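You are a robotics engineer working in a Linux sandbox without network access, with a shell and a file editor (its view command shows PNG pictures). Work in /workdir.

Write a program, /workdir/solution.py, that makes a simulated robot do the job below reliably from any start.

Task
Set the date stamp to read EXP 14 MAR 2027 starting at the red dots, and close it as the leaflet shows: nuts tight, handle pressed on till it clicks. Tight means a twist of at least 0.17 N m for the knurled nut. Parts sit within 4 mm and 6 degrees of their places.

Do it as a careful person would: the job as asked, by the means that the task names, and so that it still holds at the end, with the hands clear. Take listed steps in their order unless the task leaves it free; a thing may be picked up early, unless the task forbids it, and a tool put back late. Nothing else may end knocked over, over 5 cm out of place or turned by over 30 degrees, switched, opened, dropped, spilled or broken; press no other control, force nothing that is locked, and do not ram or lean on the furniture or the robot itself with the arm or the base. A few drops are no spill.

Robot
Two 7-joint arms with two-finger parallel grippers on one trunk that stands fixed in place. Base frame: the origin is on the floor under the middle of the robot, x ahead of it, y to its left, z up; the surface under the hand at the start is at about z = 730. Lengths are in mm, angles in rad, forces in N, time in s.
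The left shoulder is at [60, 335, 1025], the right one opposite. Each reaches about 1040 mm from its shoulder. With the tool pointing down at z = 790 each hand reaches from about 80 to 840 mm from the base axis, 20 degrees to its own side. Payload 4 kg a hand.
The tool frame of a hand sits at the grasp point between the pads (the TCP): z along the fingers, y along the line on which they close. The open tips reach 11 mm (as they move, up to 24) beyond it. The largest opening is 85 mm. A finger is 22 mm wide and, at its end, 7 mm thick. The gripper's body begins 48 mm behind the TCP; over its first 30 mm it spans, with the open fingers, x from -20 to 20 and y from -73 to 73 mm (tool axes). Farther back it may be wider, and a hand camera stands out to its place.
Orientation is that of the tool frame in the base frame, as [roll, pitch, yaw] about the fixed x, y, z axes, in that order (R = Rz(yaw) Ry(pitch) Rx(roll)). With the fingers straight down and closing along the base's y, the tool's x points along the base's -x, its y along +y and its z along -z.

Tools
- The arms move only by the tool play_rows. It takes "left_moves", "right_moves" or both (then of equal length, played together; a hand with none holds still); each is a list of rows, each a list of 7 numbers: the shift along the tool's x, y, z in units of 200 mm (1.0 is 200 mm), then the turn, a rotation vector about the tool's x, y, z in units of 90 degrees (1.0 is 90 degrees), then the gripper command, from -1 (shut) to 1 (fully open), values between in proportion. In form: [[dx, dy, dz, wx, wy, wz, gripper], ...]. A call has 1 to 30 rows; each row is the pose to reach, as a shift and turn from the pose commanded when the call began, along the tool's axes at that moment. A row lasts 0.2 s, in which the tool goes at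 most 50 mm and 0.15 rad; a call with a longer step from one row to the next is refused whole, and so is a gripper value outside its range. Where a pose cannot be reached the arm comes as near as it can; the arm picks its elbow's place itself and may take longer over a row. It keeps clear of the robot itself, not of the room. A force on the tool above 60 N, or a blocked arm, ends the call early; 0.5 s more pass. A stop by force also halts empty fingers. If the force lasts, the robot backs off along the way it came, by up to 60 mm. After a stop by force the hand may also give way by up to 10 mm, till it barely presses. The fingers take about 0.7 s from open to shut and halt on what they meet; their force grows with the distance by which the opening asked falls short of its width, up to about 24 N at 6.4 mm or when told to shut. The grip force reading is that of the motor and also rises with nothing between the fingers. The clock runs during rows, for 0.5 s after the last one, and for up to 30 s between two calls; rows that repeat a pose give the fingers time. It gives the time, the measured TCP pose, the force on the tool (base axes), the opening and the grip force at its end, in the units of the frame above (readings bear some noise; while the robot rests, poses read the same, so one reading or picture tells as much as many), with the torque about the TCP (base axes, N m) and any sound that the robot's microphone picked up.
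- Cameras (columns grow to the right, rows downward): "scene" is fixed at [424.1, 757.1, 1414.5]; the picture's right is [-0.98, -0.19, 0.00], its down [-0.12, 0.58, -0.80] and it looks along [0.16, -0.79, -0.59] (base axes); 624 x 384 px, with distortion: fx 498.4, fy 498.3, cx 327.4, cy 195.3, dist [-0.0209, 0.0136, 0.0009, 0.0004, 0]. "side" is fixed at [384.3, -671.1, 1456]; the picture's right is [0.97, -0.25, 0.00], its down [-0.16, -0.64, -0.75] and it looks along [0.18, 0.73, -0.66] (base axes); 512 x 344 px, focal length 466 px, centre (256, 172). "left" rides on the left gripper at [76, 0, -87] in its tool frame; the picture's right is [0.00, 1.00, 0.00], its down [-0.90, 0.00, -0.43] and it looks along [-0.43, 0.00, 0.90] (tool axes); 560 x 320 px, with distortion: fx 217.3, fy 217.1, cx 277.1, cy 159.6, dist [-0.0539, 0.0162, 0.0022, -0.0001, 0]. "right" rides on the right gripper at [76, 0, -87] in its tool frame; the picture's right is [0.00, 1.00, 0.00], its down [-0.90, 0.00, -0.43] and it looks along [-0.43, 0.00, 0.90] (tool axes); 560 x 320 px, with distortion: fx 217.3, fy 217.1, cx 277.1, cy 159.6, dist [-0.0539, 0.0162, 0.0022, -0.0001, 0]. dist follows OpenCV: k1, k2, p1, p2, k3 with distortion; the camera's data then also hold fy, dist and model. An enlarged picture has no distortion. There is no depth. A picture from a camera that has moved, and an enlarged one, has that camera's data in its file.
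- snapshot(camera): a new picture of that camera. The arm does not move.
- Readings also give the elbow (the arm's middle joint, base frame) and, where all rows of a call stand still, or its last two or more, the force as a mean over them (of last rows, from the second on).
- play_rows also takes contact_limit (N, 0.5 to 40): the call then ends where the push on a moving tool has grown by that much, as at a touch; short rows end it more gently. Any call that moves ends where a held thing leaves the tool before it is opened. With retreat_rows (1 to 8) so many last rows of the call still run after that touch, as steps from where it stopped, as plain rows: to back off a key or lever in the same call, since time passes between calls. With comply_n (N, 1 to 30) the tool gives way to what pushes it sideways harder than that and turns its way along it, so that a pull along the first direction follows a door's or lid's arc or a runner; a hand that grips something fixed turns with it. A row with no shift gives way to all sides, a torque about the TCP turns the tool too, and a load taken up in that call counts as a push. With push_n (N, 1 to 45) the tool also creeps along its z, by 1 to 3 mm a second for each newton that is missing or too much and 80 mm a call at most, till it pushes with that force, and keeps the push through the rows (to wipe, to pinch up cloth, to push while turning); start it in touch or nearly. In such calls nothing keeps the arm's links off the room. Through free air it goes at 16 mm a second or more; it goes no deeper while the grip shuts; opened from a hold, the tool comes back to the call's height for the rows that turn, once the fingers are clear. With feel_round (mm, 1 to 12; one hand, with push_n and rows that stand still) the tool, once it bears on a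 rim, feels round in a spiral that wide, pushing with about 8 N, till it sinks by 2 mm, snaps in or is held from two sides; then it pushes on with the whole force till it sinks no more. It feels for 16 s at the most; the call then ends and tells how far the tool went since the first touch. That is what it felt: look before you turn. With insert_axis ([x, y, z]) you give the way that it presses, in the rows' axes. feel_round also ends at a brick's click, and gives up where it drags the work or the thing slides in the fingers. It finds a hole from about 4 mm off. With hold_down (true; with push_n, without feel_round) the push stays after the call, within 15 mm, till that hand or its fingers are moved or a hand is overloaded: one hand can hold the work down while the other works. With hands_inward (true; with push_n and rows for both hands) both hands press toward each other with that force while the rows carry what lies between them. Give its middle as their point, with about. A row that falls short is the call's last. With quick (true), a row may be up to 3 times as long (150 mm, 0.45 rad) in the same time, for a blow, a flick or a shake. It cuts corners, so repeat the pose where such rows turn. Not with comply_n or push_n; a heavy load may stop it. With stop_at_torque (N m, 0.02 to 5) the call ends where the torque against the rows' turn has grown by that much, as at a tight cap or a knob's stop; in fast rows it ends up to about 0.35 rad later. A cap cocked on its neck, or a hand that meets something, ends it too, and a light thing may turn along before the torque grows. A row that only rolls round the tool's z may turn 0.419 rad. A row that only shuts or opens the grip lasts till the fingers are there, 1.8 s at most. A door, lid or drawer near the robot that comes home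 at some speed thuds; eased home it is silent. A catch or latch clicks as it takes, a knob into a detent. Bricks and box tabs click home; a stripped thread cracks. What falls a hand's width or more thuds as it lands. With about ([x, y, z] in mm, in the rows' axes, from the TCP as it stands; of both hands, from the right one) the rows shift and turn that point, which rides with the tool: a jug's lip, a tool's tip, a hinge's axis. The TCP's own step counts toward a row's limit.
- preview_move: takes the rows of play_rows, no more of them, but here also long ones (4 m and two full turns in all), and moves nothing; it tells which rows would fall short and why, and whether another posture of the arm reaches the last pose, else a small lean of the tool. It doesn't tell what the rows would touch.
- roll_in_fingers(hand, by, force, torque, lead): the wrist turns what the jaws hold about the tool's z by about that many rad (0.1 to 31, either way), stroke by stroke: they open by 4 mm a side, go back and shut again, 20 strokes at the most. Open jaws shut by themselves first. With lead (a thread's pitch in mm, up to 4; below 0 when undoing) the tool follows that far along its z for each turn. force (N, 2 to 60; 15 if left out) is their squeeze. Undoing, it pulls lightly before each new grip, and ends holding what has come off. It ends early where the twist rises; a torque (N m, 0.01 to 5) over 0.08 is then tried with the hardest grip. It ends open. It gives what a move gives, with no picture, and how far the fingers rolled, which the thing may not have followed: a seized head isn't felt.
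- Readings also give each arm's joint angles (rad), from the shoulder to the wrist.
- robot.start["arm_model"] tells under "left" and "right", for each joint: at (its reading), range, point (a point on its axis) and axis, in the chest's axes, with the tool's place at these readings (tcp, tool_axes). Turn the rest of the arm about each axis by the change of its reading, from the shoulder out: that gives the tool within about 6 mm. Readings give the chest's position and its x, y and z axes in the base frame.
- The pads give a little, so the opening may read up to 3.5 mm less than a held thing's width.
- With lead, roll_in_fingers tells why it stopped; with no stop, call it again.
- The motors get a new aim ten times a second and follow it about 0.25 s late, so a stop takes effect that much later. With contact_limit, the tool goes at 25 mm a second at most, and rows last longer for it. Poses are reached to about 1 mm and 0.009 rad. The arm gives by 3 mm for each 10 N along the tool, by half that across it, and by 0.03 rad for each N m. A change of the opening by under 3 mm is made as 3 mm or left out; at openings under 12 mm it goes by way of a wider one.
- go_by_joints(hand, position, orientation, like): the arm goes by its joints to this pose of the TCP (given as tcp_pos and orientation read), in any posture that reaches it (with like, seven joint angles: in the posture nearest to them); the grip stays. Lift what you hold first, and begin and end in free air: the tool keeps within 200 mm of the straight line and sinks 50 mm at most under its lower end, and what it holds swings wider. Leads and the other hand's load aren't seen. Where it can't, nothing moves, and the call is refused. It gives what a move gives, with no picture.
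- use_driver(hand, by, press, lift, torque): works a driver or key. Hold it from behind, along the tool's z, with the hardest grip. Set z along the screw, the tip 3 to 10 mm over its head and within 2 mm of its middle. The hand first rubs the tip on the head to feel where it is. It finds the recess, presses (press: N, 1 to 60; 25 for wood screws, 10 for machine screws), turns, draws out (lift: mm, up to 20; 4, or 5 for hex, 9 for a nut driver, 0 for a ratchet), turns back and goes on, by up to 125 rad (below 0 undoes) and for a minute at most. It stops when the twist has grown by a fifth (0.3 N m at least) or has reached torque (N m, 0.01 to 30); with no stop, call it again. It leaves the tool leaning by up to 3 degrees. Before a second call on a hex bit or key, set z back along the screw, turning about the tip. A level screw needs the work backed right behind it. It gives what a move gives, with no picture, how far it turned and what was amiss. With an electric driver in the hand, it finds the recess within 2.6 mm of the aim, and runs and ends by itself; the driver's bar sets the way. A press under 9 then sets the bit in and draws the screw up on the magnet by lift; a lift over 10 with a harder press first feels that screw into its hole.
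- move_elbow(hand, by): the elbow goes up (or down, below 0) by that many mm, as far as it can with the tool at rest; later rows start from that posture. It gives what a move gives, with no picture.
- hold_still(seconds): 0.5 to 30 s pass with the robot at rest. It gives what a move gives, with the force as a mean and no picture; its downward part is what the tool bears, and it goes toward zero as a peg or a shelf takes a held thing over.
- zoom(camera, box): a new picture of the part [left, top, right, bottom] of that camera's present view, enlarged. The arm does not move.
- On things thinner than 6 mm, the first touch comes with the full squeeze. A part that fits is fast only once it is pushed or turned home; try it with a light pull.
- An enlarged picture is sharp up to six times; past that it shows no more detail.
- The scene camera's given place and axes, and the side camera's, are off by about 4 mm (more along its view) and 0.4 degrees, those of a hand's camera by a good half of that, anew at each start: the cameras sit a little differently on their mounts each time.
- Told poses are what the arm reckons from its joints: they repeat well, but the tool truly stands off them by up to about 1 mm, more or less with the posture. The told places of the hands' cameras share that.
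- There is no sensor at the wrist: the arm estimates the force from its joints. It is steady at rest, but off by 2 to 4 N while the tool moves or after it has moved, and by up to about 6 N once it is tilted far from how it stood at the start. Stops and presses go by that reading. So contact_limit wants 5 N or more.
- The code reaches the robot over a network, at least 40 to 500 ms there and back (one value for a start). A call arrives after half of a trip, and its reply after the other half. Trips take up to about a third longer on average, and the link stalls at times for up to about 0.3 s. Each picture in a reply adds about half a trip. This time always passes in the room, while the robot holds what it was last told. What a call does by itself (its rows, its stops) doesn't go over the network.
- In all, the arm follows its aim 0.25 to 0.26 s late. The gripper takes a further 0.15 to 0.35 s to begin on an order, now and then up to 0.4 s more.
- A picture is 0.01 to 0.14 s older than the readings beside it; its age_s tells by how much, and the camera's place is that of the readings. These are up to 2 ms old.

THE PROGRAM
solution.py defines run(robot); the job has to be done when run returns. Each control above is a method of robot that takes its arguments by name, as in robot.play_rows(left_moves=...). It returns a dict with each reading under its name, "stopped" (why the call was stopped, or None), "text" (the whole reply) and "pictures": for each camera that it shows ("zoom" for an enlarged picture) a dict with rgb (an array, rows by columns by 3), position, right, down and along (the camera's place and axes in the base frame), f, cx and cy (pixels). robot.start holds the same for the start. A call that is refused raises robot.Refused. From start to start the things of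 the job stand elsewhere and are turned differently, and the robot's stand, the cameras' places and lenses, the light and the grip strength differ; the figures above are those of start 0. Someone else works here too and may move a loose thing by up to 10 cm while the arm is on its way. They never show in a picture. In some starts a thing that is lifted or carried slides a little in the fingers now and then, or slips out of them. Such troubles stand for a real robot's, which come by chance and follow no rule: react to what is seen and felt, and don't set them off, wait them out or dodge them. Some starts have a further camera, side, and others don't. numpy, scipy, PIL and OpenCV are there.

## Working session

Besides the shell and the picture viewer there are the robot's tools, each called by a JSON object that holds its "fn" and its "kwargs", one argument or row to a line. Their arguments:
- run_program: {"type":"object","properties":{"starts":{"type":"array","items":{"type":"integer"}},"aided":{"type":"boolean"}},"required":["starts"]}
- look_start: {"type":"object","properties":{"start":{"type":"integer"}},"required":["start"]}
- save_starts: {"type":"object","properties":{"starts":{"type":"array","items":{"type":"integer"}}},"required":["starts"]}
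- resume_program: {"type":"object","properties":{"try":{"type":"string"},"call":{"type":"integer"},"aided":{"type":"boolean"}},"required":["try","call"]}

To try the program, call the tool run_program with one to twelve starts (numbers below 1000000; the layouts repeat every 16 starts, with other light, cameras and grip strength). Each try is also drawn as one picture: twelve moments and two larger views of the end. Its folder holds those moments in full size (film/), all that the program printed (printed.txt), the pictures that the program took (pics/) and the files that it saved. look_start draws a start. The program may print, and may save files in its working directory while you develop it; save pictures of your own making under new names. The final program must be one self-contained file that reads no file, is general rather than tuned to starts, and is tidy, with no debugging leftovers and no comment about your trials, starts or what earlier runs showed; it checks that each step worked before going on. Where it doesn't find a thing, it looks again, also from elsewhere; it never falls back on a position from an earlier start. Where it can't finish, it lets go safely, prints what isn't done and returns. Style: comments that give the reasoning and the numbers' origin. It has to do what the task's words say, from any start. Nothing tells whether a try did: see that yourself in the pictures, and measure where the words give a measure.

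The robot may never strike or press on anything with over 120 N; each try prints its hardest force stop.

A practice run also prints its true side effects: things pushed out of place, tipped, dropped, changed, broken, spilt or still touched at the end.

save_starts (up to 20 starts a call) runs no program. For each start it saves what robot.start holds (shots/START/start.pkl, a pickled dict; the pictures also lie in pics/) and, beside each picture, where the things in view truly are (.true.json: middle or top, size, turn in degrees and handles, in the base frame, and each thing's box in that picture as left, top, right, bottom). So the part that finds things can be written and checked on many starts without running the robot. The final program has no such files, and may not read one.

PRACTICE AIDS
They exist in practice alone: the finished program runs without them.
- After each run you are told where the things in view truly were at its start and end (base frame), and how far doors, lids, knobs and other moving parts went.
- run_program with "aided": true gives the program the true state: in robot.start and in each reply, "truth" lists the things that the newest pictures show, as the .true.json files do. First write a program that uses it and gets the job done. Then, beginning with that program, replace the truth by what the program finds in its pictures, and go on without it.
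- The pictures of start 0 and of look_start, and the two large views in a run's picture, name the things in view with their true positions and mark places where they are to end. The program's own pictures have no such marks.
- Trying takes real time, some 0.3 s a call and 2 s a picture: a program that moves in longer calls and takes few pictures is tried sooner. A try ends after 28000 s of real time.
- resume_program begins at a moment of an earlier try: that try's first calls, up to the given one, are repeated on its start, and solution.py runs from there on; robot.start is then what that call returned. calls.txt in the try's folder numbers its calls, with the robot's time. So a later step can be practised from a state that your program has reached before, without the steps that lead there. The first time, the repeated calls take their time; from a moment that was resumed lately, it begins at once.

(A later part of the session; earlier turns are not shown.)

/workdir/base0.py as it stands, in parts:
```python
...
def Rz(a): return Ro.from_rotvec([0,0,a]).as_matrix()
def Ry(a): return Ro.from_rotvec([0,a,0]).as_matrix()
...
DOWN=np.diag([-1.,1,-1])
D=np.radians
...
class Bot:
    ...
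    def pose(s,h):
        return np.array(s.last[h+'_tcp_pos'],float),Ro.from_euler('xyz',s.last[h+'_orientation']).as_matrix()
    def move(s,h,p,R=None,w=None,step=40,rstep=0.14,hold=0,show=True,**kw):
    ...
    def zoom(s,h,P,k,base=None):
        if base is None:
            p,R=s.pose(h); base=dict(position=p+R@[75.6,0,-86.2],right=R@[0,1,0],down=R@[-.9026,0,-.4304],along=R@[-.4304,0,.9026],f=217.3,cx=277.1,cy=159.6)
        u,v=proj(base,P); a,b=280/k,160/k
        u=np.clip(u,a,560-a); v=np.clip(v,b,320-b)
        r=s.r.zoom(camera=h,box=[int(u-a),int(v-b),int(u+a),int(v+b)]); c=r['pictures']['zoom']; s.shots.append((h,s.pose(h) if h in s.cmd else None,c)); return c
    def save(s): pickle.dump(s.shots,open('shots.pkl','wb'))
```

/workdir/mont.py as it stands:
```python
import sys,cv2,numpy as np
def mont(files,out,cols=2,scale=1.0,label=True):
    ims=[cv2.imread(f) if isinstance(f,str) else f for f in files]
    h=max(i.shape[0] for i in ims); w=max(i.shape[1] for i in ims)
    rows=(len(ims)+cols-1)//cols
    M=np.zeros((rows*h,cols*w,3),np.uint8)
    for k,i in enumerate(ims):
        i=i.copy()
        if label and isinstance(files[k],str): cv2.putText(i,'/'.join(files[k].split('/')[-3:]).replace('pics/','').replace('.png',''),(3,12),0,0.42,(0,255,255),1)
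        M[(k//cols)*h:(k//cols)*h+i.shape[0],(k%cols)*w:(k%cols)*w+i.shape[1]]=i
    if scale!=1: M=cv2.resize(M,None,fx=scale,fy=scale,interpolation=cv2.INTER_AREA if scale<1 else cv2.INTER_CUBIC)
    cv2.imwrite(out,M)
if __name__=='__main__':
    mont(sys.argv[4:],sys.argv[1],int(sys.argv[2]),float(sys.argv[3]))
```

View /workdir/v/a.png

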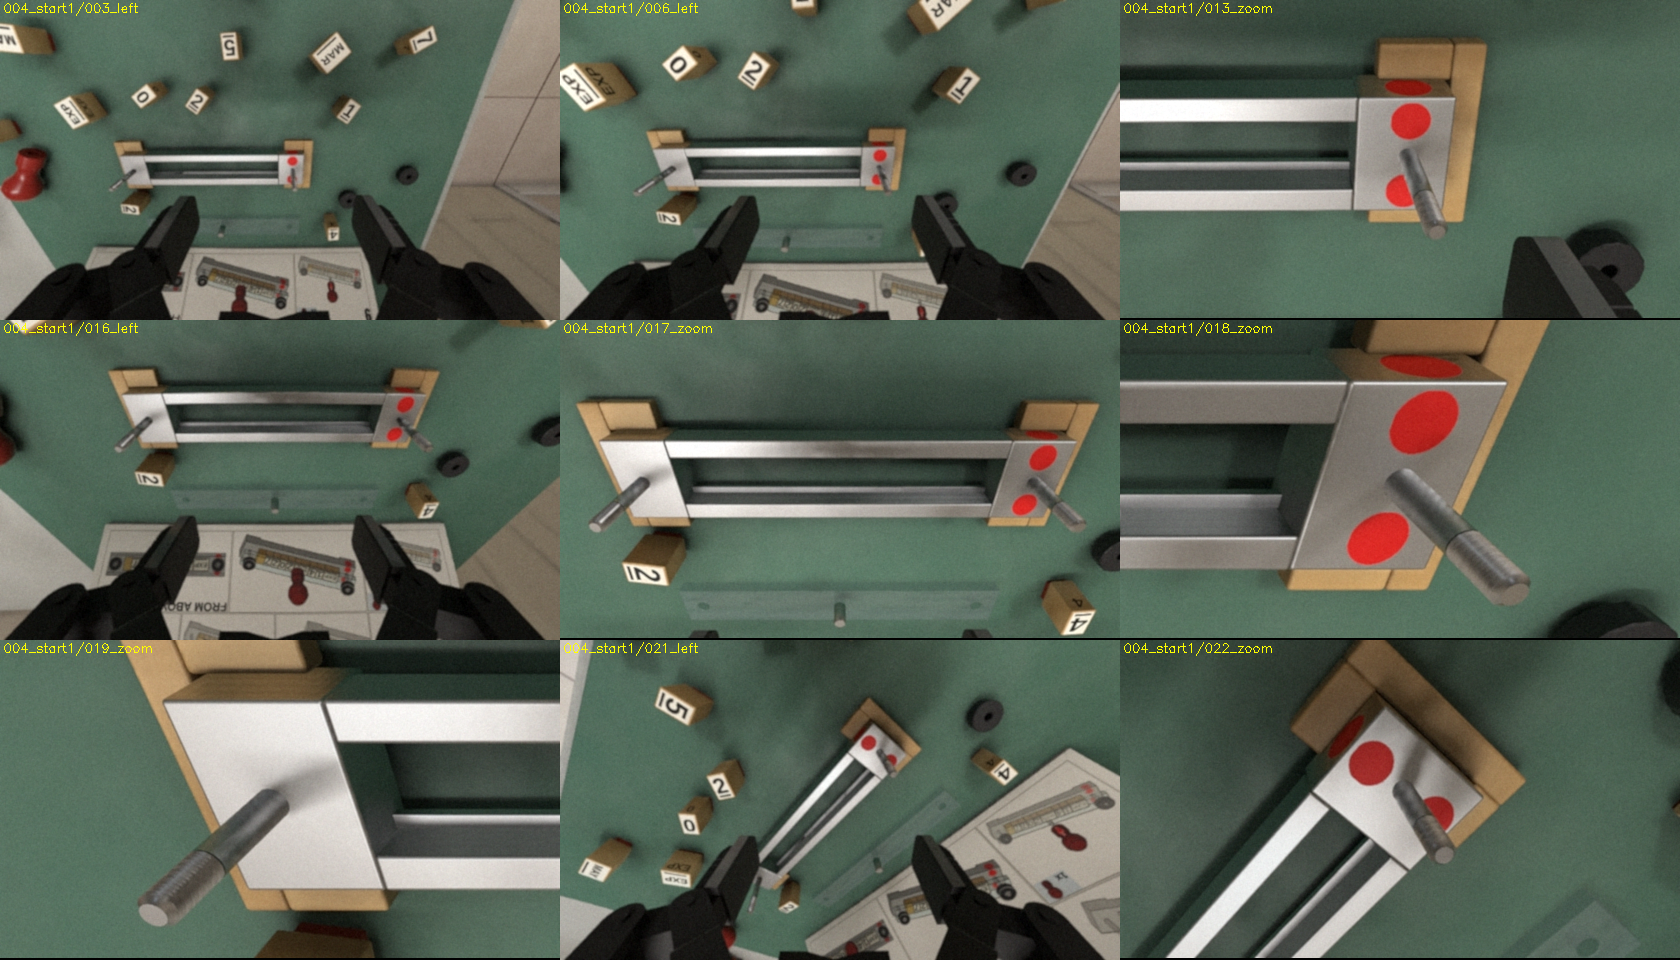

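```bash
cd /workdir; cat > solution.py <<'E'
import sys,os; sys.path.insert(0,'/workdir')
from base0 import *
def run(robot):
    b=Bot(robot)
    r=b.move('right',[450,-400,1050])
    b.move('left',[690,160,850])
    box=None
    for d in [(0,0,0)]*2+[(0,.3,0)]*8+[(0,-.3,0)]*6+[(.3,0,0)]*5+[(0,0,.3)]*4:
        b.move('left',b.cmd['left'][0]+d,hold=1)
        t=time.time()
        r=robot.zoom(camera='left',box=[220,110,332,174]); c=r['pictures']['zoom']; b.shots.append(('left',b.pose('left'),c,b.cmd['left']))
        print(time.time()-t, r['text'])
    b.save()
E
cat > t1.py <<'E'
import pickle,sys,numpy as np,cv2
np.set_printoptions(precision=2,suppress=True,linewidth=200)
S=pickle.load(open(sys.argv[1]+'/shots.pkl','rb'))
for h,(p,R),c,cmd in S:
    im=c['rgb'].astype(float); m=((im[...,0]>1.8*im[...,1])&(im[...,0]>120)).astype(np.uint8)
    n,l,st,ce=cv2.connectedComponentsWithStats(m); k=1+np.argmax(st[1:,4]); u,v=ce[k]
    d=c['along']+(u-c['cx'])/c['f']*c['right']+(v-c['cy'])/c['f']*c['down']
    P=c['position']+d*(768-c['position'][2])/d[2]
    print(cmd[0],p,c['position'],np.array([u,v]),P[:2])
E
```

```text
(no output)
```

{"fn": "run_program", "kwargs": {
  "starts": [1]
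}}

```text
start 1: the program ran to its end; ended at 31 s after 52 calls; force stops 0; side effects: none; picture: runs/005_start1/film.png
truly, at the start (base frame, mm): expiry type block middle [622.0, -56.0, 758.0], turned -158.0 degrees; figure one type block middle [623.0, 222.0, 758.0], turned 58.0 degrees; figure four type block middle [782.0, 224.0, 758.0], turned -84.0 degrees; march type block middle [571.0, 200.0, 758.0], turned -47.0 degrees; figure two type block middle [742.0, -30.0, 758.0], turned -9.0 degrees; figure zero type block middle [607.0, 23.0, 758.0], turned -148.0 degrees; figure two type block middle [613.0, 74.0, 758.0], turned 50.0 degrees; figure seven type block middle [559.0, 280.0, 758.0], turned 32.0 degrees; brass wedge middle [511.0, 125.0, 756.0], turned 118.0 degrees; clear back plate middle [790.0, 75.0, 755.0], turned -90.0 degrees; knurled nut middle [709.0, 316.0, 748.0], turned -179.0 degrees; knurled nut middle [745.0, 245.0, 748.0], turned -90.0 degrees; stamp handle middle [703.0, -163.0, 757.0], turned -149.0 degrees; may type block middle [555.0, -90.0, 758.0], turned -95.0 degrees; figure three type block middle [645.0, -165.0, 758.0], turned -90.0 degrees; figure five type block middle [565.0, 110.0, 758.0], turned -87.0 degrees
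truly, at the end (base frame, mm): expiry type block middle [622.0, -56.0, 758.0], turned -158.0 degrees; figure one type block middle [623.0, 222.0, 758.0], turned 58.0 degrees; figure four type block middle [782.0, 224.0, 758.0], turned -84.0 degrees; march type block middle [571.0, 200.0, 758.0], turned -47.0 degrees; figure two type block middle [742.0, -30.0, 758.0], turned -9.0 degrees; figure zero type block middle [607.0, 23.0, 758.0], turned -148.0 degrees; figure two type block middle [613.0, 74.0, 758.0], turned 50.0 degrees; figure seven type block middle [559.0, 280.0, 758.0], turned 32.0 degrees; brass wedge middle [511.0, 125.0, 756.0], turned 118.0 degrees; clear back plate middle [790.0, 75.0, 755.0], turned -90.0 degrees; knurled nut middle [709.0, 316.0, 748.0], turned -179.0 degrees; knurled nut middle [745.0, 245.0, 748.0], turned -90.0 degrees; stamp handle middle [703.0, -163.0, 757.0], turned -149.0 degrees; stamp frame middle [695.0, 75.0, 772.0], turned -90.0 degrees; green work board middle [770.0, 75.0, 740.0], turned -90.0 degrees; figure five type block middle [565.0, 110.0, 758.0], turned -87.0 degrees
y of its own
left to [690.  160.9 850. ] err [ 0.1  0.5 -0.5] [0. 0. 0.] F [0.6, -1.3, -0.3] w 85.3 0.1 q [0.014, 1.101, -0.749, 0.862, 0.67, 1.368, 2.573] None 20.0 [] 0.9 
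0.398545503616333 4.93 times; it has an f, cx and cy of its own
left to [690.  160.6 850. ] err [ 0.1  0.8 -0.3] [0. 0. 0.] F [0.6, -1.3, -0.2] w 85.3 0.0 q [0.014, 1.101, -0.749, 0.862, 0.67, 1.368, 2.573] None 21.1 [] 0.9 
0.38259124755859375 4.93 times; it has an f, cx and cy of its own
left to [690.3 160.6 850. ] err [-0.2  0.8 -0.3] [0. 0. 0.] F [0.5, -1.4, -0.3] w 85.3 0.1 q [0.014, 1.101, -0.749, 0.862, 0.67, 1.368, 2.573] None 22.2 [] 0.9 
0.5087482929229736 4.93 times; it has an f, cx and cy of its own
left to [690.6 160.6 850. ] err [-0.5  0.8 -0.3] [0. 0. 0.] F [0.7, -1.5, -0.1] w 85.3 0.1 q [0.014, 1.101, -0.749, 0.862, 0.67, 1.368, 2.573] None 23.2 [] 0.8 
0.3841671943664551 4.93 times; it has an f, cx and cy of its own
left to [690.9 160.6 850. ] err [ 0.2 -0.  -0.4] [0. 0. 0.] F [0.5, -1.6, -0.5] w 85.3 0.2 q [0.017, 1.105, -0.749, 0.855, 0.67, 1.372, 2.574] None 24.4 [] 0.9 
0.38631772994995117 4.93 times; it has an f, cx and cy of its own
left to [691.2 160.6 850. ] err [-0.1  0.1 -0.2] [0. 0. 0.] F [0.2, -1.5, -0.6] w 85.3 0.0 q [0.016, 1.103, -0.749, 0.857, 0.67, 1.372, 2.574] None 25.5 [] 0.8 
0.42975616455078125 4.93 times; it has an f, cx and cy of its own
left to [691.5 160.6 850. ] err [-0.4  0.1 -0.3] [0. 0. 0.] F [0.1, -1.5, -0.3] w 85.3 0.0 q [0.016, 1.103, -0.749, 0.857, 0.67, 1.372, 2.574] None 26.6 [] 0.6 
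0.34523487091064453 4.93 times; it has an f, cx and cy of its own
left to [691.5 160.6 850.3] err [-0.4  0.1 -0.6] [0. 0. 0.] F [0.0, -1.4, -0.5] w 85.3 0.0 q [0.016, 1.103, -0.749, 0.857, 0.67, 1.372, 2.574] None 27.6 [] 0.9 
0.543159008026123 4.93 times; it has an f, cx and cy of its own
left to [691.5 160.6 850.6] err [-0.4  0.1 -0.8] [0. 0. 0.] F [0.1, -1.7, -0.6] w 85.3 0.0 q [0.016, 1.103, -0.749, 0.857, 0.67, 1.372, 2.574] None 28.7 [] 0.8 
0.3917539119720459 4.93 times; it has an f, cx and cy of its own
left to [691.5 160.6 850.9] err [0.2 0.9 0. ] [0. 0. 0.] F [0.3, -1.6, -0.4] w 85.3 0.0 q [0.016, 1.103, -0.749, 0.853, 0.67, 1.375, 2.576] None 29.8 [] 0.8 
0.38288235664367676 4.93 times; it has an f, cx and cy of its own
left to [691.5 160.6 851.2] err [ 0.2  0.9 -0.4] [0. 0. 0.] F [0.2, -1.7, -0.3] w 85.3 0.0 q [0.016, 1.103, -0.749, 0.853, 0.67, 1.375, 2.576] None 30.9 [] 0.8 
0.37990784645080566 4.93 times; it has an f, cx and cy of its own
```

```bash
cd /workdir; python3 t1.py $(ls -d runs/* | tail -1); tail -4 $(ls -d runs/* | tail -1)/printed.txt
```

```text
[690. 160. 850.] [689.7 160.3 849.6] [614.3 159.9 935.6] [330.6  174.14] [680.71 168.01]
[690. 160. 850.] [689.7 160.3 849.6] [614.3 159.9 935.6] [330.6  174.17] [680.7  168.01]
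[690.  160.3 850. ] [689.7 160.3 849.6] [614.3 159.9 935.6] [330.76 174.23] [680.71 168.04]
[690.  160.6 850. ] [690.3 161.1 849.8] [614.8 160.7 935.6] [325.65 171.3 ] [680.68 167.97]
[690.  160.9 850. ] [690.2 161.  849.8] [614.8 160.7 935.6] [325.79 171.22] [680.68 167.99]
[690.  161.2 850. ] [690.2 161.  849.8] [614.8 160.7 935.6] [325.83 171.27] [680.68 168.  ]
[690.  161.5 850. ] [690.2 161.  849.8] [614.8 160.7 935.6] [325.77 171.29] [680.68 167.99]
[690.  161.8 850. ] [690.  162.6 850. ] [614.5 162.4 935.7] [317.69 172.58] [680.73 168.29]
[690.  162.1 850. ] [690.  162.6 849.8] [614.5 162.3 935.6] [317.86 173.19] [680.76 168.24]
[690.  162.4 850. ] [690.  162.6 849.9] [614.5 162.4 935.6] [317.83 173.1 ] [680.75 168.33]
[690.  162.1 850. ] [690.  162.6 849.9] [614.5 162.4 935.6] [317.78 173.  ] [680.73 168.32]
[690.  161.8 850. ] [690.  162.6 849.8] [614.5 162.4 935.6] [317.58 173.07] [680.74 168.29]
[690.  161.5 850. ] [690.  162.6 849.8] [614.5 162.4 935.6] [317.86 173.1 ] [680.75 168.32]
[690.  161.2 850. ] [689.4 161.8 849.7] [613.9 161.5 935.7] [322.53 175.78] [680.67 168.22]
[690.  160.9 850. ] [690.1 161.4 849.5] [614.7 160.8 935.6] [326.09 171.64] [680.66 168.13]
[690.  160.6 850. ] [690.1 161.4 849.7] [614.7 160.8 935.8] [325.95 170.99] [680.67 168.12]
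[690.3 160.6 850. ] [690.1 161.4 849.7] [614.7 160.9 935.7] [325.92 171.2 ] [680.65 168.21]
[690.6 160.6 850. ] [690.1 161.4 849.7] [614.7 160.9 935.7] [325.73 171.08] [680.64 168.17]
[690.9 160.6 850. ] [691.1 160.6 849.6] [615.5 160.3 935.7] [329.2  166.88] [680.63 168.14]
[691.2 160.6 850. ] [691.1 160.7 849.8] [615.5 160.3 935.8] [328.97 166.4 ] [680.63 168.11]
[691.5 160.6 850. ] [691.1 160.7 849.7] [615.5 160.3 935.8] [328.99 166.57] [680.64 168.11]
[691.5 160.6 850.3] [691.1 160.7 849.7] [615.5 160.3 935.8] [328.92 166.57] [680.64 168.1 ]
[691.5 160.6 850.6] [691.1 160.7 849.8] [615.5 160.3 935.8] [328.9  166.52] [680.65 168.1 ]
[691.5 160.6 850.9] [691.7 161.5 850.9] [616.2 161.2 936.9] [324.1  161.27] [680.85 168.19]
[691.5 160.6 851.2] [691.7 161.5 850.8] [616.1 161.1 936.8] [324.1  161.63] [680.77 168.09]
left to [691.5 160.6 850.9] err [0.2 0.9 0. ] [0. 0. 0.] F [0.3, -1.6, -0.4] w 85.3 0.0 q [0.016, 1.103, -0.749, 0.853, 0.67, 1.375, 2.576] None 29.8 [] 0.8 
0.38288235664367676 4.93 times; it has an f, cx and cy of its own
left to [691.5 160.6 851.2] err [ 0.2  0.9 -0.4] [0. 0. 0.] F [0.2, -1.7, -0.3] w 85.3 0.0 q [0.016, 1.103, -0.749, 0.853, 0.67, 1.375, 2.576] None 30.9 [] 0.8 
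0.37990784645080566 4.93 times; it has an f, cx and cy of its own
```

```bash
cd /workdir
cat >> base0.py <<'E'

def rot(axis,a):
    x,y,z=axis; K=np.array([[0,-z,y],[z,0,-x],[-y,x,0]])
    return np.eye(3)+np.sin(a)*K+(1-np.cos(a))*(K@K)
def rvec(R): return Ro.from_matrix(R).as_rotvec()
def wrap(a): return (a+np.pi)%(2*np.pi)-np.pi
class Chain:
    def __init__(s,start,h):
        m=start['arm_model'][h]; A=np.array(start['chest axes']).T; o=np.array(start['chest position'])
        s.at=np.array(m['at']); s.lim=np.array(m['range']); s.pt=np.array(m['point'])@A.T+o
        ax=np.array(m['axis'])@A.T; s.ax=ax/np.linalg.norm(ax,axis=1)[:,None]
        s.p0=A@m['tcp']+o; s.R0=Ro.from_matrix(A@np.array(m['tool_axes']).T).as_matrix(); s.side=1 if h=='left' else -1
        s.S=np.array([s.pt[0][0],s.pt[1][1],s.pt[1][2]])
    def fk(s,q):
        R=np.eye(3); t=np.zeros(3); P=[];A=[]
        for i in range(7):
            P.append(R@s.pt[i]+t); A.append(R@s.ax[i]); Q=rot(s.ax[i],q[i]-s.at[i])
            t=t+R@(s.pt[i]-Q@s.pt[i]); R=R@Q
        return R@s.p0+t,R@s.R0,np.array(P),np.array(A)
    def ik(s,p,R,q3=-0.5):
        W=p-309.4*R[:,2]; d=W-s.S; L=np.linalg.norm(d)
        if L>734: return None
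        q4=np.arccos(np.clip((L*L-420.8**2-314.4**2)/(2*420.8*314.4),-1,1))
        q2=np.arctan2(np.hypot(d[0],d[1]),d[2])-np.arctan2(314.4*np.sin(q4),420.8+314.4*np.cos(q4))
        q=np.array([-s.side*np.arctan2(d[1],d[0]),q2,q3,q4,0,np.pi-q2-q4,0.])
        pp,RR,P,A=s.fk(q); M=RR.T@R; q[6]=np.arctan2(M[1,0]-M[0,1],M[0,0]+M[1,1])*np.sign(A[6]@RR[:,2])
        idx=[0,1,3,4,5,6]
        for it in range(40):
            pp,RR,P,A=s.fk(q); e=np.r_[p-pp,300*rvec(R@RR.T)]
            if np.linalg.norm(e)<0.3: return wrap(q)
            J=np.vstack([np.cross(A,pp-P).T,300*A.T])[:,idx]
            dq=np.linalg.solve(J.T@J+25*np.eye(6),J.T@e); q[idx]+=dq*min(1,0.5/np.abs(dq).max())
        return None
CAM=np.array([75.6,0,-86.2])
def tool(yaw,tilt=0):
    "yaw 0: camera on the -x side; tilt>0 lifts the camera over the TCP"
    return Rz(D(yaw))@DOWN@Ry(D(tilt))
def view(P,dist,yaw,tilt,off=0):
    R=tool(yaw,tilt); a=np.arctan2(-.4304,.9026)+D(off); al=R@np.array([np.sin(a),0,np.cos(a)])
    return np.array(P,float)-dist*al-R@CAM,R
def goj(b,h,p,R):
    ch=Chain(b.r.start,h); q=ch.ik(np.array(p,float),R)
    if q is None or np.any(q<ch.lim[:,0]) or np.any(q>ch.lim[:,1]): print('no ik',p,q); return False
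    t=time.time()
    try: r=b.r.go_by_joints(hand=h,position=list(map(float,p)),orientation=list(Ro.from_matrix(R).as_euler('xyz')),like=list(q))
    except b.r.Refused as e: print('refused',e); return False
    b.last=r; b.cmd[h]=(np.array(p,float),R); pp,RR=b.pose(h)
    print('goj',h,p,'err',pp-p,rvec(RR@R.T),q,r[h+'_joint angles'],r['stopped'],r['clock'],round(time.time()-t,1))
    return True
E
python3 - <<'E'
import sys; sys.path.insert(0,'/workdir')
from base0 import *
s=pickle.load(open('shots/4/start.pkl','rb'))
for h in('left','right'):
    c=Chain(s,h); p=np.array(s[h+'_tcp_pos']); R=Ro.from_euler('xyz',s[h+'_orientation']).as_matrix()
    print(c.fk(s[h+'_joint angles'])[0]-p, c.ik(p,R,s[h+'_joint angles'][2]), s[h+'_joint angles'])
    for y in (0,90,180,270): 
        p,R=view([575,45,770],200,y,0); print(p,c.ik(p,R))
p,R=view([575,45,770],200,0,25); print(p,R,p+R@CAM)
E
```

```text
[-0.458  0.071  0.084] [-0.01   0.32  -0.62   1.524  0.188  1.358  2.514] [-0.009, 0.319, -0.62, 1.525, 0.188, 1.358, 2.515]
[564.517  45.    864.326] [ 0.266  0.858 -0.5    1.241  0.41   1.141  2.353]
[575.     34.517 864.326] [ 0.285  0.889 -0.5    1.173  0.415  1.176  0.787]
[585.483  45.    864.326] [ 0.265  0.898 -0.5    1.154  0.416  1.186 -0.757]
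[575.     55.483 864.326] [ 0.245  0.867 -0.5    1.222  0.412  1.151 -2.331]
[-0.394  0.05   0.159] [-0.404  0.597 -1.051  1.558  0.532  1.298  2.424] [-0.405, 0.595, -1.051, 1.56, 0.531, 1.297, 2.424]
[564.517  45.    864.326] [ 0.437  0.97  -0.5    0.993  0.427  1.268  2.27 ]
[575.     34.517 864.326] [ 0.416  0.977 -0.5    0.979  0.428  1.275 -2.417]
[585.483  45.    864.326] [ 0.437  1.015 -0.5    0.892  0.434  1.319 -0.833]
[575.     55.483 864.326] [ 0.457  1.008 -0.5    0.907  0.433  1.312  0.712]
[605.363  45.    859.919] [[-0.906  0.    -0.423]
 [ 0.     1.     0.   ]
 [ 0.423  0.    -0.906]] [573.276  45.    969.993]
```

```bash
cd /workdir; cat > solution.py <<'E'
import sys,os; sys.path.insert(0,'/workdir')
from base0 import *
def run(robot):
    b=Bot(robot); h='right'
    b.move('left',[350,300,1150]); b.move('left',[250,550,1150])
    def look(P,dist,yaw,tilt,zs):
        p,R=view(P,dist,yaw,tilt,-8)
        if goj(b,h,p,R):
            for Q,k in zs: b.zoom(h,Q,k)
    F=[575,45,768]; A=[483,45,778]; B=[667,45,778]
    for yaw,tilt in ((90,25),(180,25),(90,-10),(-90,25),(180,-10)):
        look(F,210,yaw,tilt,[(F,1.8),(A,5),(B,5)])
    look([575,130,755],210,90,0,[([575,140,755],1.8),([483,140,748],6),([575,140,755],6)])
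    for yaw,tilt in ((70,-5),(160,-5)):
        look([505,-85,758],200,yaw,tilt,[([505,-85,758],6)])
    for yaw,tilt in ((180,30),(100,-5),(60,-15)):
        look([739,-137,756],200,yaw,tilt,[([739,-137,756],6)])
    for yaw,tilt in ((180,30),(90,0)):
        look([411,60,750],200,yaw,tilt,[([411,60,750],6)])
    for yaw,tilt in ((170,30),(110,15)):
        look([739,101,757],220,yaw,tilt,[([739,101,757],4.5)])
    b.save()
E
```

```text
(no output)
```

{"fn": "run_program", "kwargs": {
  "starts": [4]
}}

```text
start 4: the program ran to its end; ended at 83 s after 34 calls; force stops 0; side effects: none; picture: runs/006_start4/film.png
truly, at the start (base frame, mm): expiry type block middle [793.0, -115.0, 758.0], turned -163.0 degrees; figure one type block middle [298.0, -142.0, 758.0], turned -145.0 degrees; figure four type block middle [505.0, -85.0, 758.0], turned 70.0 degrees; march type block middle [449.0, -126.0, 758.0], turned 177.0 degrees; figure two type block middle [763.0, 48.0, 758.0], turned -112.0 degrees; figure zero type block middle [668.0, 90.0, 758.0], turned 123.0 degrees; figure two type block middle [632.0, -46.0, 758.0], turned 81.0 degrees; figure seven type block middle [333.0, 48.0, 758.0], turned -88.0 degrees; brass wedge middle [739.0, -137.0, 756.0], turned -171.0 degrees; clear back plate middle [575.0, 140.0, 755.0], turned 0.0 degrees; knurled nut middle [314.0, 191.0, 748.0], turned 148.0 degrees; knurled nut middle [411.0, 60.0, 748.0], turned 68.0 degrees; stamp handle middle [739.0, 101.0, 757.0], turned -155.0 degrees; figure five type block middle [540.0, -85.0, 758.0], turned 3.0 degrees; leaflet middle [575.0, 284.0, 875.0], turned 0.0 degrees; green work board middle [575.0, 120.0, 740.0], turned 0.0 degrees
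truly, at the end (base frame, mm): expiry type block middle [793.0, -115.0, 758.0], turned -163.0 degrees; figure one type block middle [298.0, -142.0, 758.0], turned -145.0 degrees; figure four type block middle [505.0, -85.0, 758.0], turned 70.0 degrees; march type block middle [449.0, -126.0, 758.0], turned 177.0 degrees; figure two type block middle [763.0, 48.0, 758.0], turned -112.0 degrees; figure zero type block middle [668.0, 90.0, 758.0], turned 123.0 degrees; figure two type block middle [632.0, -46.0, 758.0], turned 81.0 degrees; figure seven type block middle [333.0, 48.0, 758.0], turned -88.0 degrees; brass wedge middle [739.0, -137.0, 756.0], turned -171.0 degrees; clear back plate middle [575.0, 140.0, 755.0], turned 0.0 degrees; knurled nut middle [314.0, 191.0, 748.0], turned 148.0 degrees; knurled nut middle [337.0, 1.0, 748.0], turned 69.0 degrees; stamp handle middle [739.0, 101.0, 757.0], turned -155.0 degrees; figure three type block middle [815.0, -5.0, 758.0], turned 0.0 degrees; stamp frame middle [575.0, 45.0, 772.0], turned 0.0 degrees; green work board middle [575.0, 120.0, 740.0], turned 0.0 degrees
truly, parts that move: door lever turns from 0 (shut) to 40 (open) degrees: -0 at the start, -0 to -0 on the way, -0 at the end
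573.931  45.    865.623] err [-0.231  0.    -0.123] [-0.001  0.     0.006] [ 0.492  0.809 -0.5    1.457  0.954  0.85  -1.425] [0.513, 0.799, -0.463, 1.459, 0.923, 0.831, -1.403] None 17.6 10.6
goj right [575.    -10.118 848.581] err [ 0.7    0.218 -0.381] [-0.002 -0.    -0.003] [ 0.227  0.884 -0.5    1.263  0.278  0.983 -2.26 ] [0.236, 0.883, -0.485, 1.26, 0.267, 0.983, -2.255] None 22.4 3.0
goj right [575.     43.931 865.623] err [ 0.1   -0.031 -0.423] [-0.001  0.003 -0.002] [ 0.182  0.873 -0.5    1.316 -0.011  0.805  1.098] [0.178, 0.878, -0.513, 1.312, 0.003, 0.81, 1.086] None 34.3 7.9
no ik [630.118  45.    848.581] None
goj right [575.     89.712 843.928] err [ 0.4   -0.212 -0.328] [ 0.001 -0.     0.002] [ 0.521  1.087 -0.5    0.798  0.451  1.338 -2.452] [0.525, 1.082, -0.476, 0.801, 0.429, 1.33, -2.44] None 46.9 9.1
goj right [ 490.751 -124.149  835.252] err [-0.351 -0.551 -0.152] [-0.001 -0.001 -0.001] [ 0.076  0.674 -0.5    1.753  0.365  0.745 -2.655] [0.079, 0.672, -0.496, 1.756, 0.365, 0.742, -2.658] None 51.6 2.9
goj right [544.149 -99.249 835.252] err [ 0.151  0.049 -0.352] [ 0.    -0.    -0.003] [ 0.141  0.85  -0.5    1.378  0.348  1.066 -1.03 ] [0.155, 0.845, -0.471, 1.379, 0.323, 1.061, -1.016] None 57.8 4.7
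goj right [ 728.817 -137.     843.177] err [-0.217  0.5   -0.277] [-0.001  0.004 -0.004] [ 0.085  0.887 -0.5    1.431  1.073  0.619 -1.145] [0.091, 0.887, -0.494, 1.426, 1.061, 0.625, -1.141] None 61.6 2.5
goj right [ 746.234 -178.028  833.252] err [-0.434  0.528  0.248] [ 0.    -0.002  0.002] [ 0.077  1.228 -0.5    0.496  0.384  1.462 -1.696] [0.073, 1.225, -0.518, 0.504, 0.401, 1.457, -1.702] None 65.4 2.9
goj right [ 711.779 -184.149  824.844] err [-0.479  0.349  0.156] [-0.001  0.001 -0.   ] [-0.097  1.001 -0.5    1.112  0.266  0.933 -2.391] [-0.073, 0.99, -0.445, 1.114, 0.209, 0.929, -2.36] None 68.8 2.9
goj right [400.817  60.    837.177] err [-0.017 -0.3   -0.377] [ 0.001 -0.003 -0.002] [ 0.787  0.709 -0.5    1.874  1.244  0.847 -2.13 ] [0.819, 0.7, -0.456, 1.878, 1.229, 0.824, -2.128] None 73.1 3.4
goj right [411.     25.23  830.589] err [0.2   0.07  0.411] [-0.002 -0.002 -0.001] [ 0.485  0.751 -0.5    1.607  0.432  0.896 -2.717] [0.503, 0.744, -0.473, 1.607, 0.412, 0.892, -2.702] None 76.9 3.7
goj right [730.172 102.557 864.14 ] err [ 0.128 -0.457  0.26 ] [ 0.003 -0.002  0.001] [ 0.601  1.196 -0.5    0.608  0.961  1.175 -1.198] [0.599, 1.189, -0.49, 0.623, 0.953, 1.162, -1.201] None 82.6 4.8
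no ik [745.523  83.079 862.809] None
```

```bash
cd /workdir; R=$(ls -d runs/* | tail -1); F=($(ls $R/pics/*.png | grep -v 000_)); python3 mont.py v/a.png 3 1 ${F[@]:0:12};  python3 mont.py v/b.png 3 1 ${F[@]:12}
```

```text
(no output)
```

View /workdir/v/a.png

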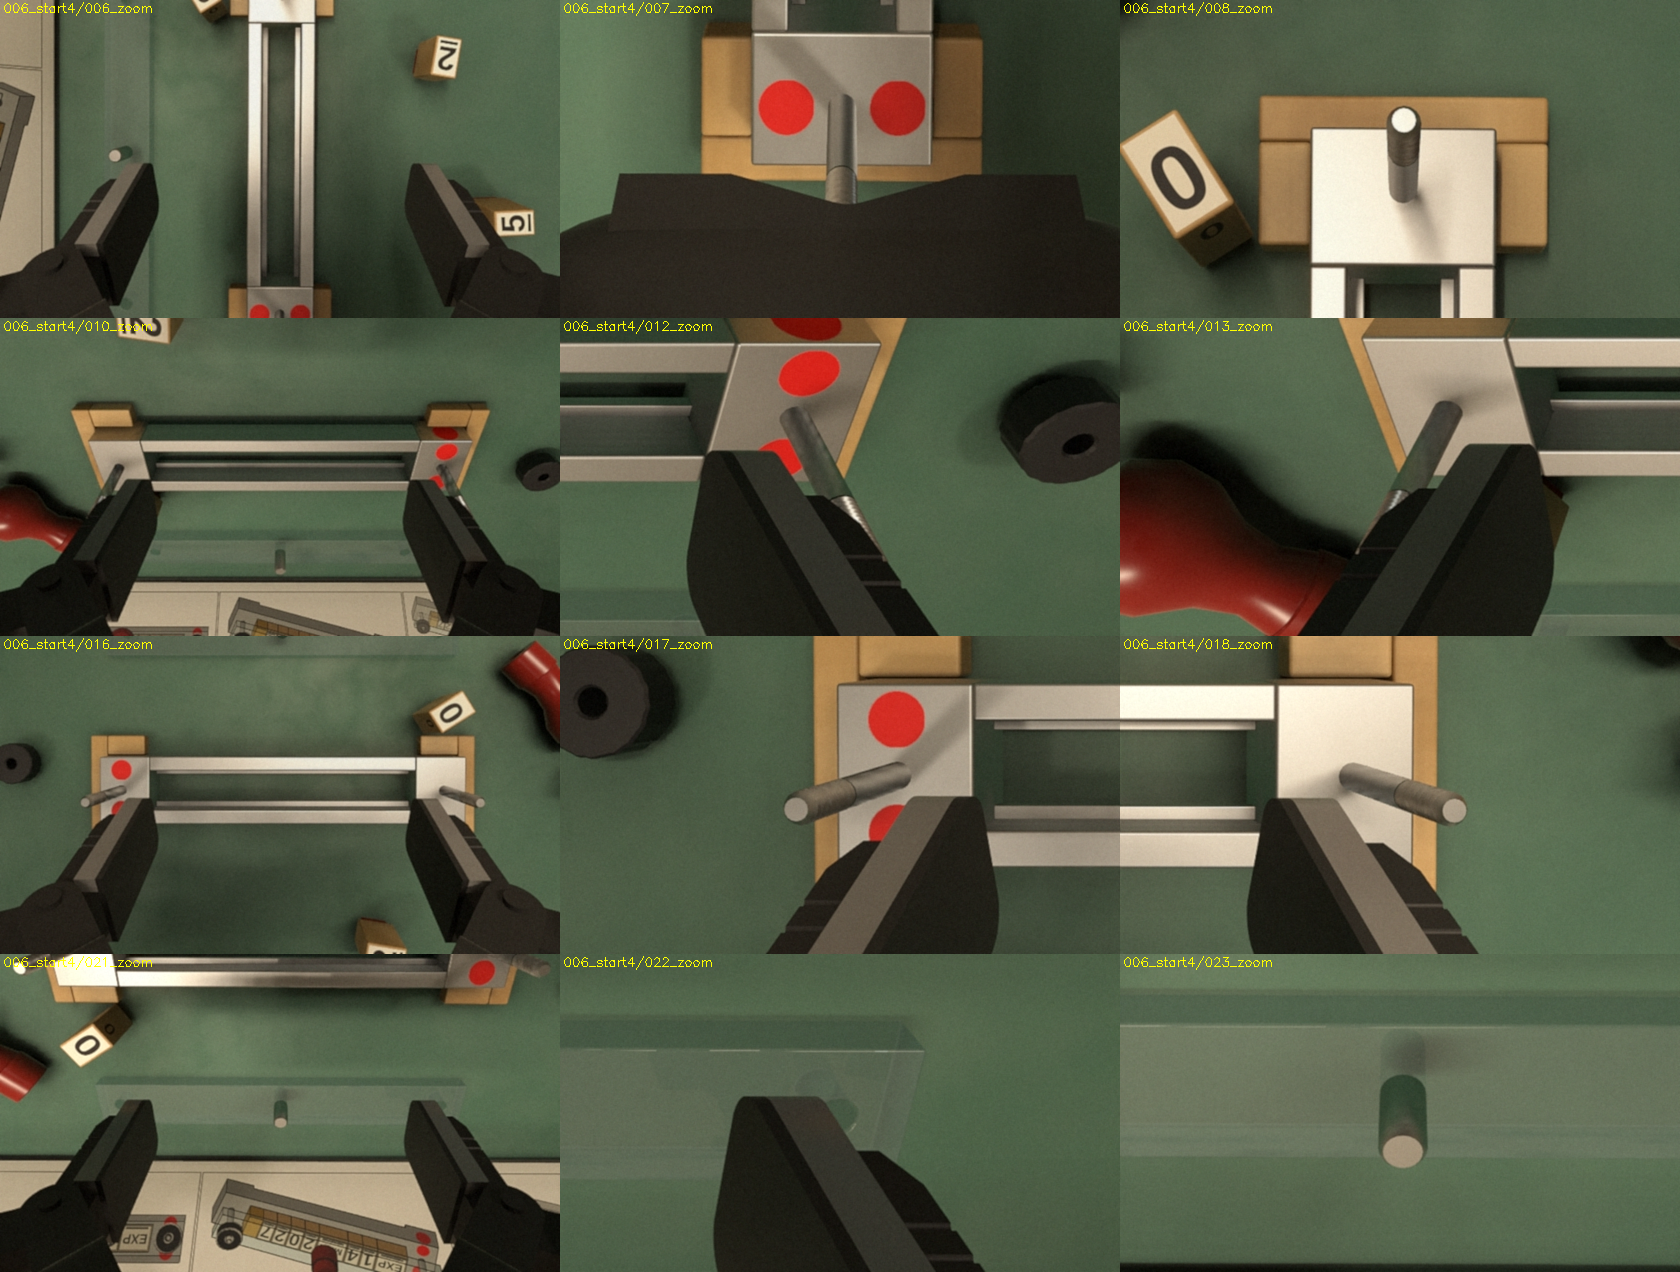

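View /workdir/v/b.png

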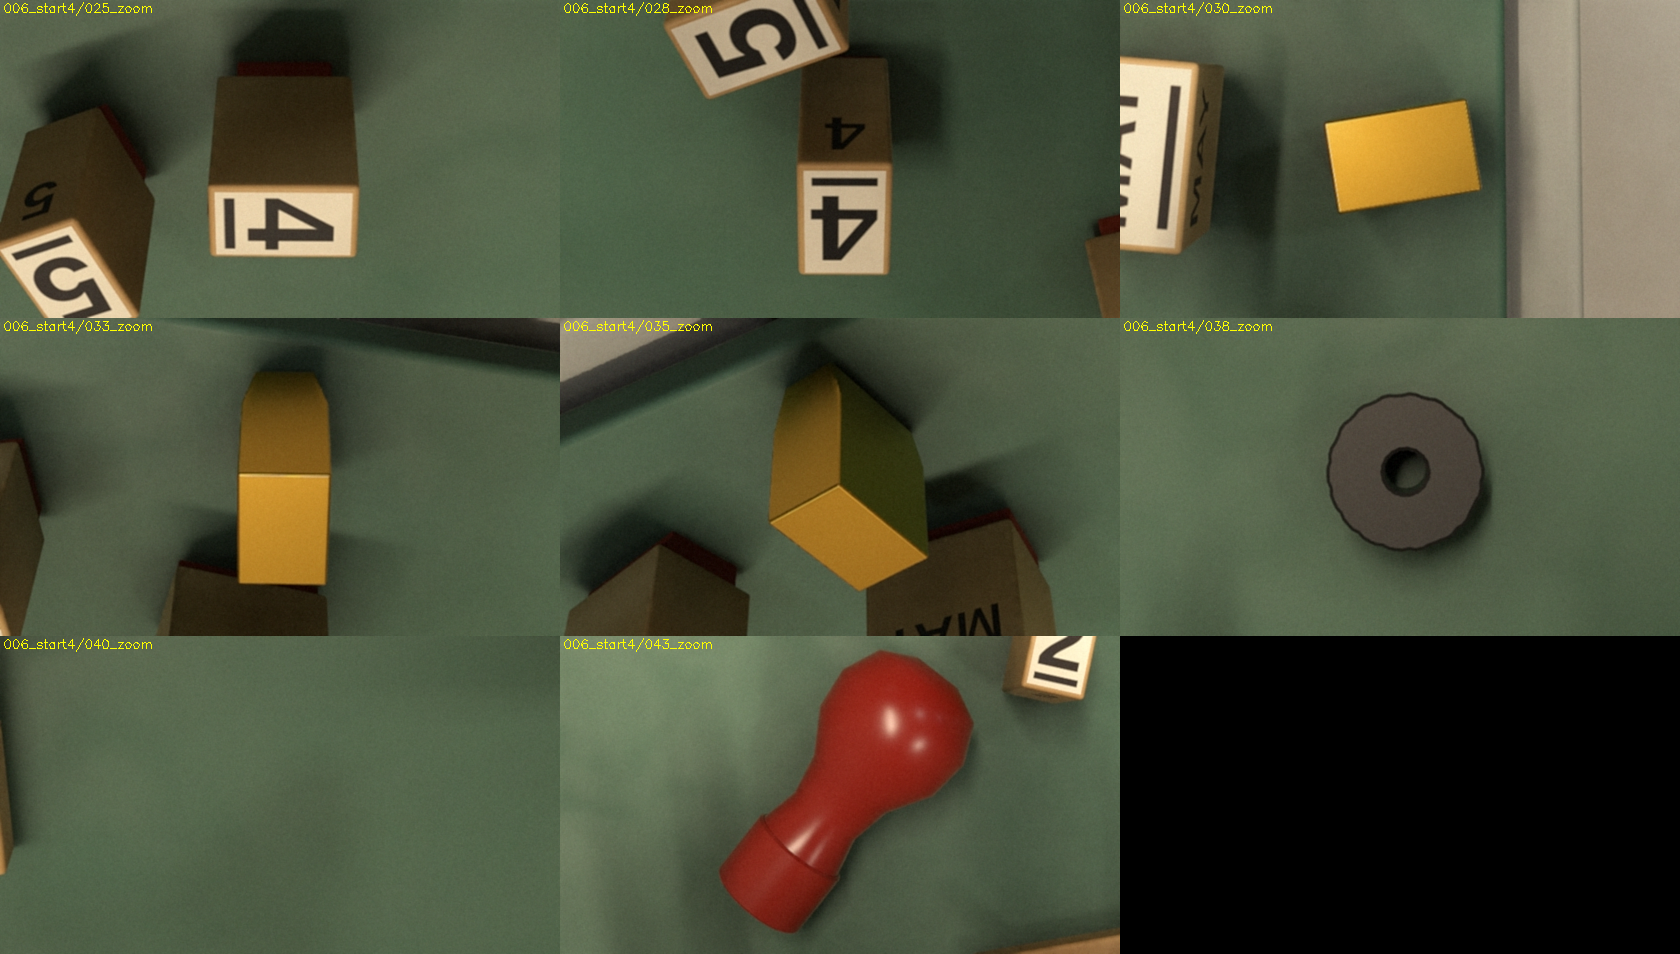

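```bash
cd /workdir; cat > geo.py <<'E'
from base0 import *
from scipy.ndimage import map_coordinates
from scipy.optimize import least_squares
class Pic:
    def __init__(s,c,blur=1.0):
        s.rgb=c['rgb']; s.im=cv2.GaussianBlur(c['rgb'].astype(np.float32),(0,0),blur); s.R0=Ro.from_matrix(np.array([c['right'],c['down'],c['along']]).T).as_matrix(); s.p0=np.array(c['position']); s.f=c['f']; s.c=np.array([c['cx'],c['cy']]); s.cal(np.zeros(6))
    def cal(s,d): s.R=s.R0@Ro.from_rotvec(d[3:]).as_matrix(); s.p=s.p0+s.R0@d[:3]
    def px(s,P):
        Q=(np.asarray(P,float)-s.p)@s.R; return s.c+s.f*Q[...,:2]/Q[...,2:]
    def ray(s,uv):
        uv=np.asarray(uv,float); d=np.concatenate([(uv-s.c)/s.f,np.ones(uv.shape[:-1]+(1,))],-1)@s.R.T; return d
    def on(s,uv,z):
        d=s.ray(uv); return s.p+d*((z-s.p[2])/d[...,2:])
    def at(s,uv):
        uv=uv.astype(np.float32); return cv2.remap(s.im,uv[...,0],uv[...,1],cv2.INTER_LINEAR,borderMode=cv2.BORDER_REPLICATE)
    def edges(s,P,T,r):
        a=s.px(P); t=s.px(P+0.05*T)-a; t/=np.linalg.norm(t,axis=1)[:,None]; n=np.c_[t[:,1],-t[:,0]]
        o=np.arange(-r-1,r+1.01,0.5); pr=np.mean([s.at(a[:,None]+k*t[:,None]+o[None,:,None]*n[:,None]) for k in(-1.5,0,1.5)],0)
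        g=np.linalg.norm(pr[:,2:]-pr[:,:-2],axis=2); o=o[1:-1]; k=np.clip(g.argmax(1),1,len(o)-2); i=np.arange(len(k))
        g0,g1,g2=g[i,k-1],g[i,k],g[i,k+1]; off=o[k]+0.5*np.clip(0.5*(g0-g2)/np.minimum(g0-2*g1+g2,-1e-6),-1,1)
        ok=(g1>6)&(g1>=g0)&(g1>=g2)&(a>4).all(1)&(a<[555,313]).all(1)
        return a+off[:,None]*n,n,ok
def seg(a,b,n):
    a=np.array(a,float);b=np.array(b,float); return a+(b-a)*((np.arange(n)+.5)/n)[:,None],np.tile((b-a)/np.linalg.norm(b-a),(n,1))
def ring(c,r,n):
    t=np.arange(n)*2*np.pi/n; return np.array(c)+r*np.c_[np.cos(t),np.sin(t),0*t],np.c_[-np.sin(t),np.cos(t),0*t]
def cat(L): return np.vstack([l[0] for l in L]),np.vstack([l[1] for l in L])
def fit(pics,model,x0,radii,calib=False,cal0=np.zeros(6),prior=None,draw=None):
    names=list(x0); x=np.r_[[x0[k] for k in names],cal0 if calib else []]; n=len(names)
    for r in radii:
        M=[]
        for p in pics:
            p.cal(x[n:] if calib else cal0); P,T=model(dict(zip(names,x)),p); sc=p.f/np.linalg.norm(P.mean(0)-p.p); M.append(p.edges(P,T,max(2,r*sc))+(sc,))
        def res(x):
            out=[]
            for p,(a,nn,ok,sc) in zip(pics,M):
                if calib: p.cal(x[n:])
                P,T=model(dict(zip(names,x)),p); out.append((((p.px(P)-a)*nn).sum(1)/sc)[ok])
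            if calib: out.append(x[n:]/np.array([2,2,2,.005,.005,.005])*0.1)
            if prior: out.append(prior(dict(zip(names,x))))
            return np.concatenate(out)
        S=least_squares(res,x,loss='cauchy',f_scale=max(0.12,r/4),x_scale='jac'); x=S.x
    e=res(x); print({k:round(float(v),3) for k,v in zip(names,x)},x[n:],'med',np.median(abs(e)),len(e))
    if draw:
        ims=[]
        for p in pics:
            im=cv2.resize(p.rgb[...,::-1],None,fx=1,fy=1).copy()
            for q in p.px(model(dict(zip(names,x)),p)[0]):
                if abs(q).max()<2000: cv2.circle(im,tuple(int(v*16) for v in q),12,(255,255,0),-1,cv2.LINE_AA,4)
            ims.append(im)
        from mont import mont; mont(ims,draw,3)
    return dict(zip(names,x)),x[n:]
E
cat > g1.py <<'E'
from geo import *
S=pickle.load(open('runs/006_start4/shots.pkl','rb')); PP=[Pic(s[2]) for s in S]
def frame(x,p):
    L=[];z=x['z']
    for s in(-1,1):
        L+=[seg([-76,s*x['a'],z],[76,s*x['a'],z],40),seg([-76,s*x['b'],z],[76,s*x['b'],z],40),seg([s*x['L'],-17,z],[s*x['L'],17,z],14),seg([s*x['l'],-10,z],[s*x['l'],10,z],10),
            ring([-x['du'],s*x['dv'],z],x['dr'],24),ring([s*x['su'],0,x['sz']],x['sr'],16),seg([-76,s*x['c'],x['zl']],[76,s*x['c'],x['zl']],30)]
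        for t in(-1,1): L.append(seg([t*80,s*x['a2'],z],[t*105,s*x['a2'],z],10))
    P,T=cat(L); R=Rz(x['yaw']); return P@R.T+[x['x'],x['y'],0],T@R.T
x0=dict(x=575,y=45,yaw=0,z=768,a=19,a2=19,b=11.5,L=107,l=78,du=92,dv=11.5,dr=5.75,su=92,sz=803,sr=2.4,c=8.5,zl=753)
# point start
def dots(p):
    im=p.im; m=((im[...,0]>3*im[...,1])&(im[...,0]>150)).astype(np.uint8); n,l,st,ce=cv2.connectedComponentsWithStats(m); return ce[1:][st[1:,4]>300]
for i in (1,4,7):
    for z in (765,770): print(i,z,PP[i].on(dots(PP[i]),z)[:,:2].ravel())
for i,uv in ((2,(284,120)),(8,(334,174)),(7,(236,173))):
    for z in (800,805): print(i,z,PP[i].on(uv,z))
x,cal=fit(PP[:9],frame,x0,[3,3,2,1.5,1,1,0.7,0.7],calib=True,prior=lambda x:[(x['sz']-803)*3],draw='v/a.png')
pickle.dump(cal,open('cal4.pkl','wb'))
E
python3 g1.py
```

```text
1 765 [486.644  56.438 486.577  33.535]
1 770 [489.456  56.176 489.39   33.816]
4 765 [485.457  29.348 484.898  50.722]
4 770 [488.335  25.2   487.795  45.886]
7 765 [485.665  57.662 482.923  36.921]
7 770 [487.795  58.088 485.117  37.839]
2 800 [667.383  44.614 800.   ]
2 805 [665.62   44.636 805.   ]
8 800 [667.127  45.208 800.   ]
8 805 [664.515  46.073 805.   ]
7 800 [483.586  45.516 800.   ]
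7 805 [486.199  46.372 805.   ]
{'x': 574.935, 'y': 45.307, 'yaw': 0.004, 'z': 768.453, 'a': 17.631, 'a2': 17.474, 'b': 11.042, 'L': 102.174, 'l': 76.916, 'du': 89.488, 'dv': 10.171, 'dr': 8.161, 'su': 87.715, 'sz': 803.001, 'sr': 1.844, 'c': 7.787, 'zl': 757.174} [-0.636 -1.943  5.367 -0.02   0.001 -0.005] med 0.10289644963762133 1099
```

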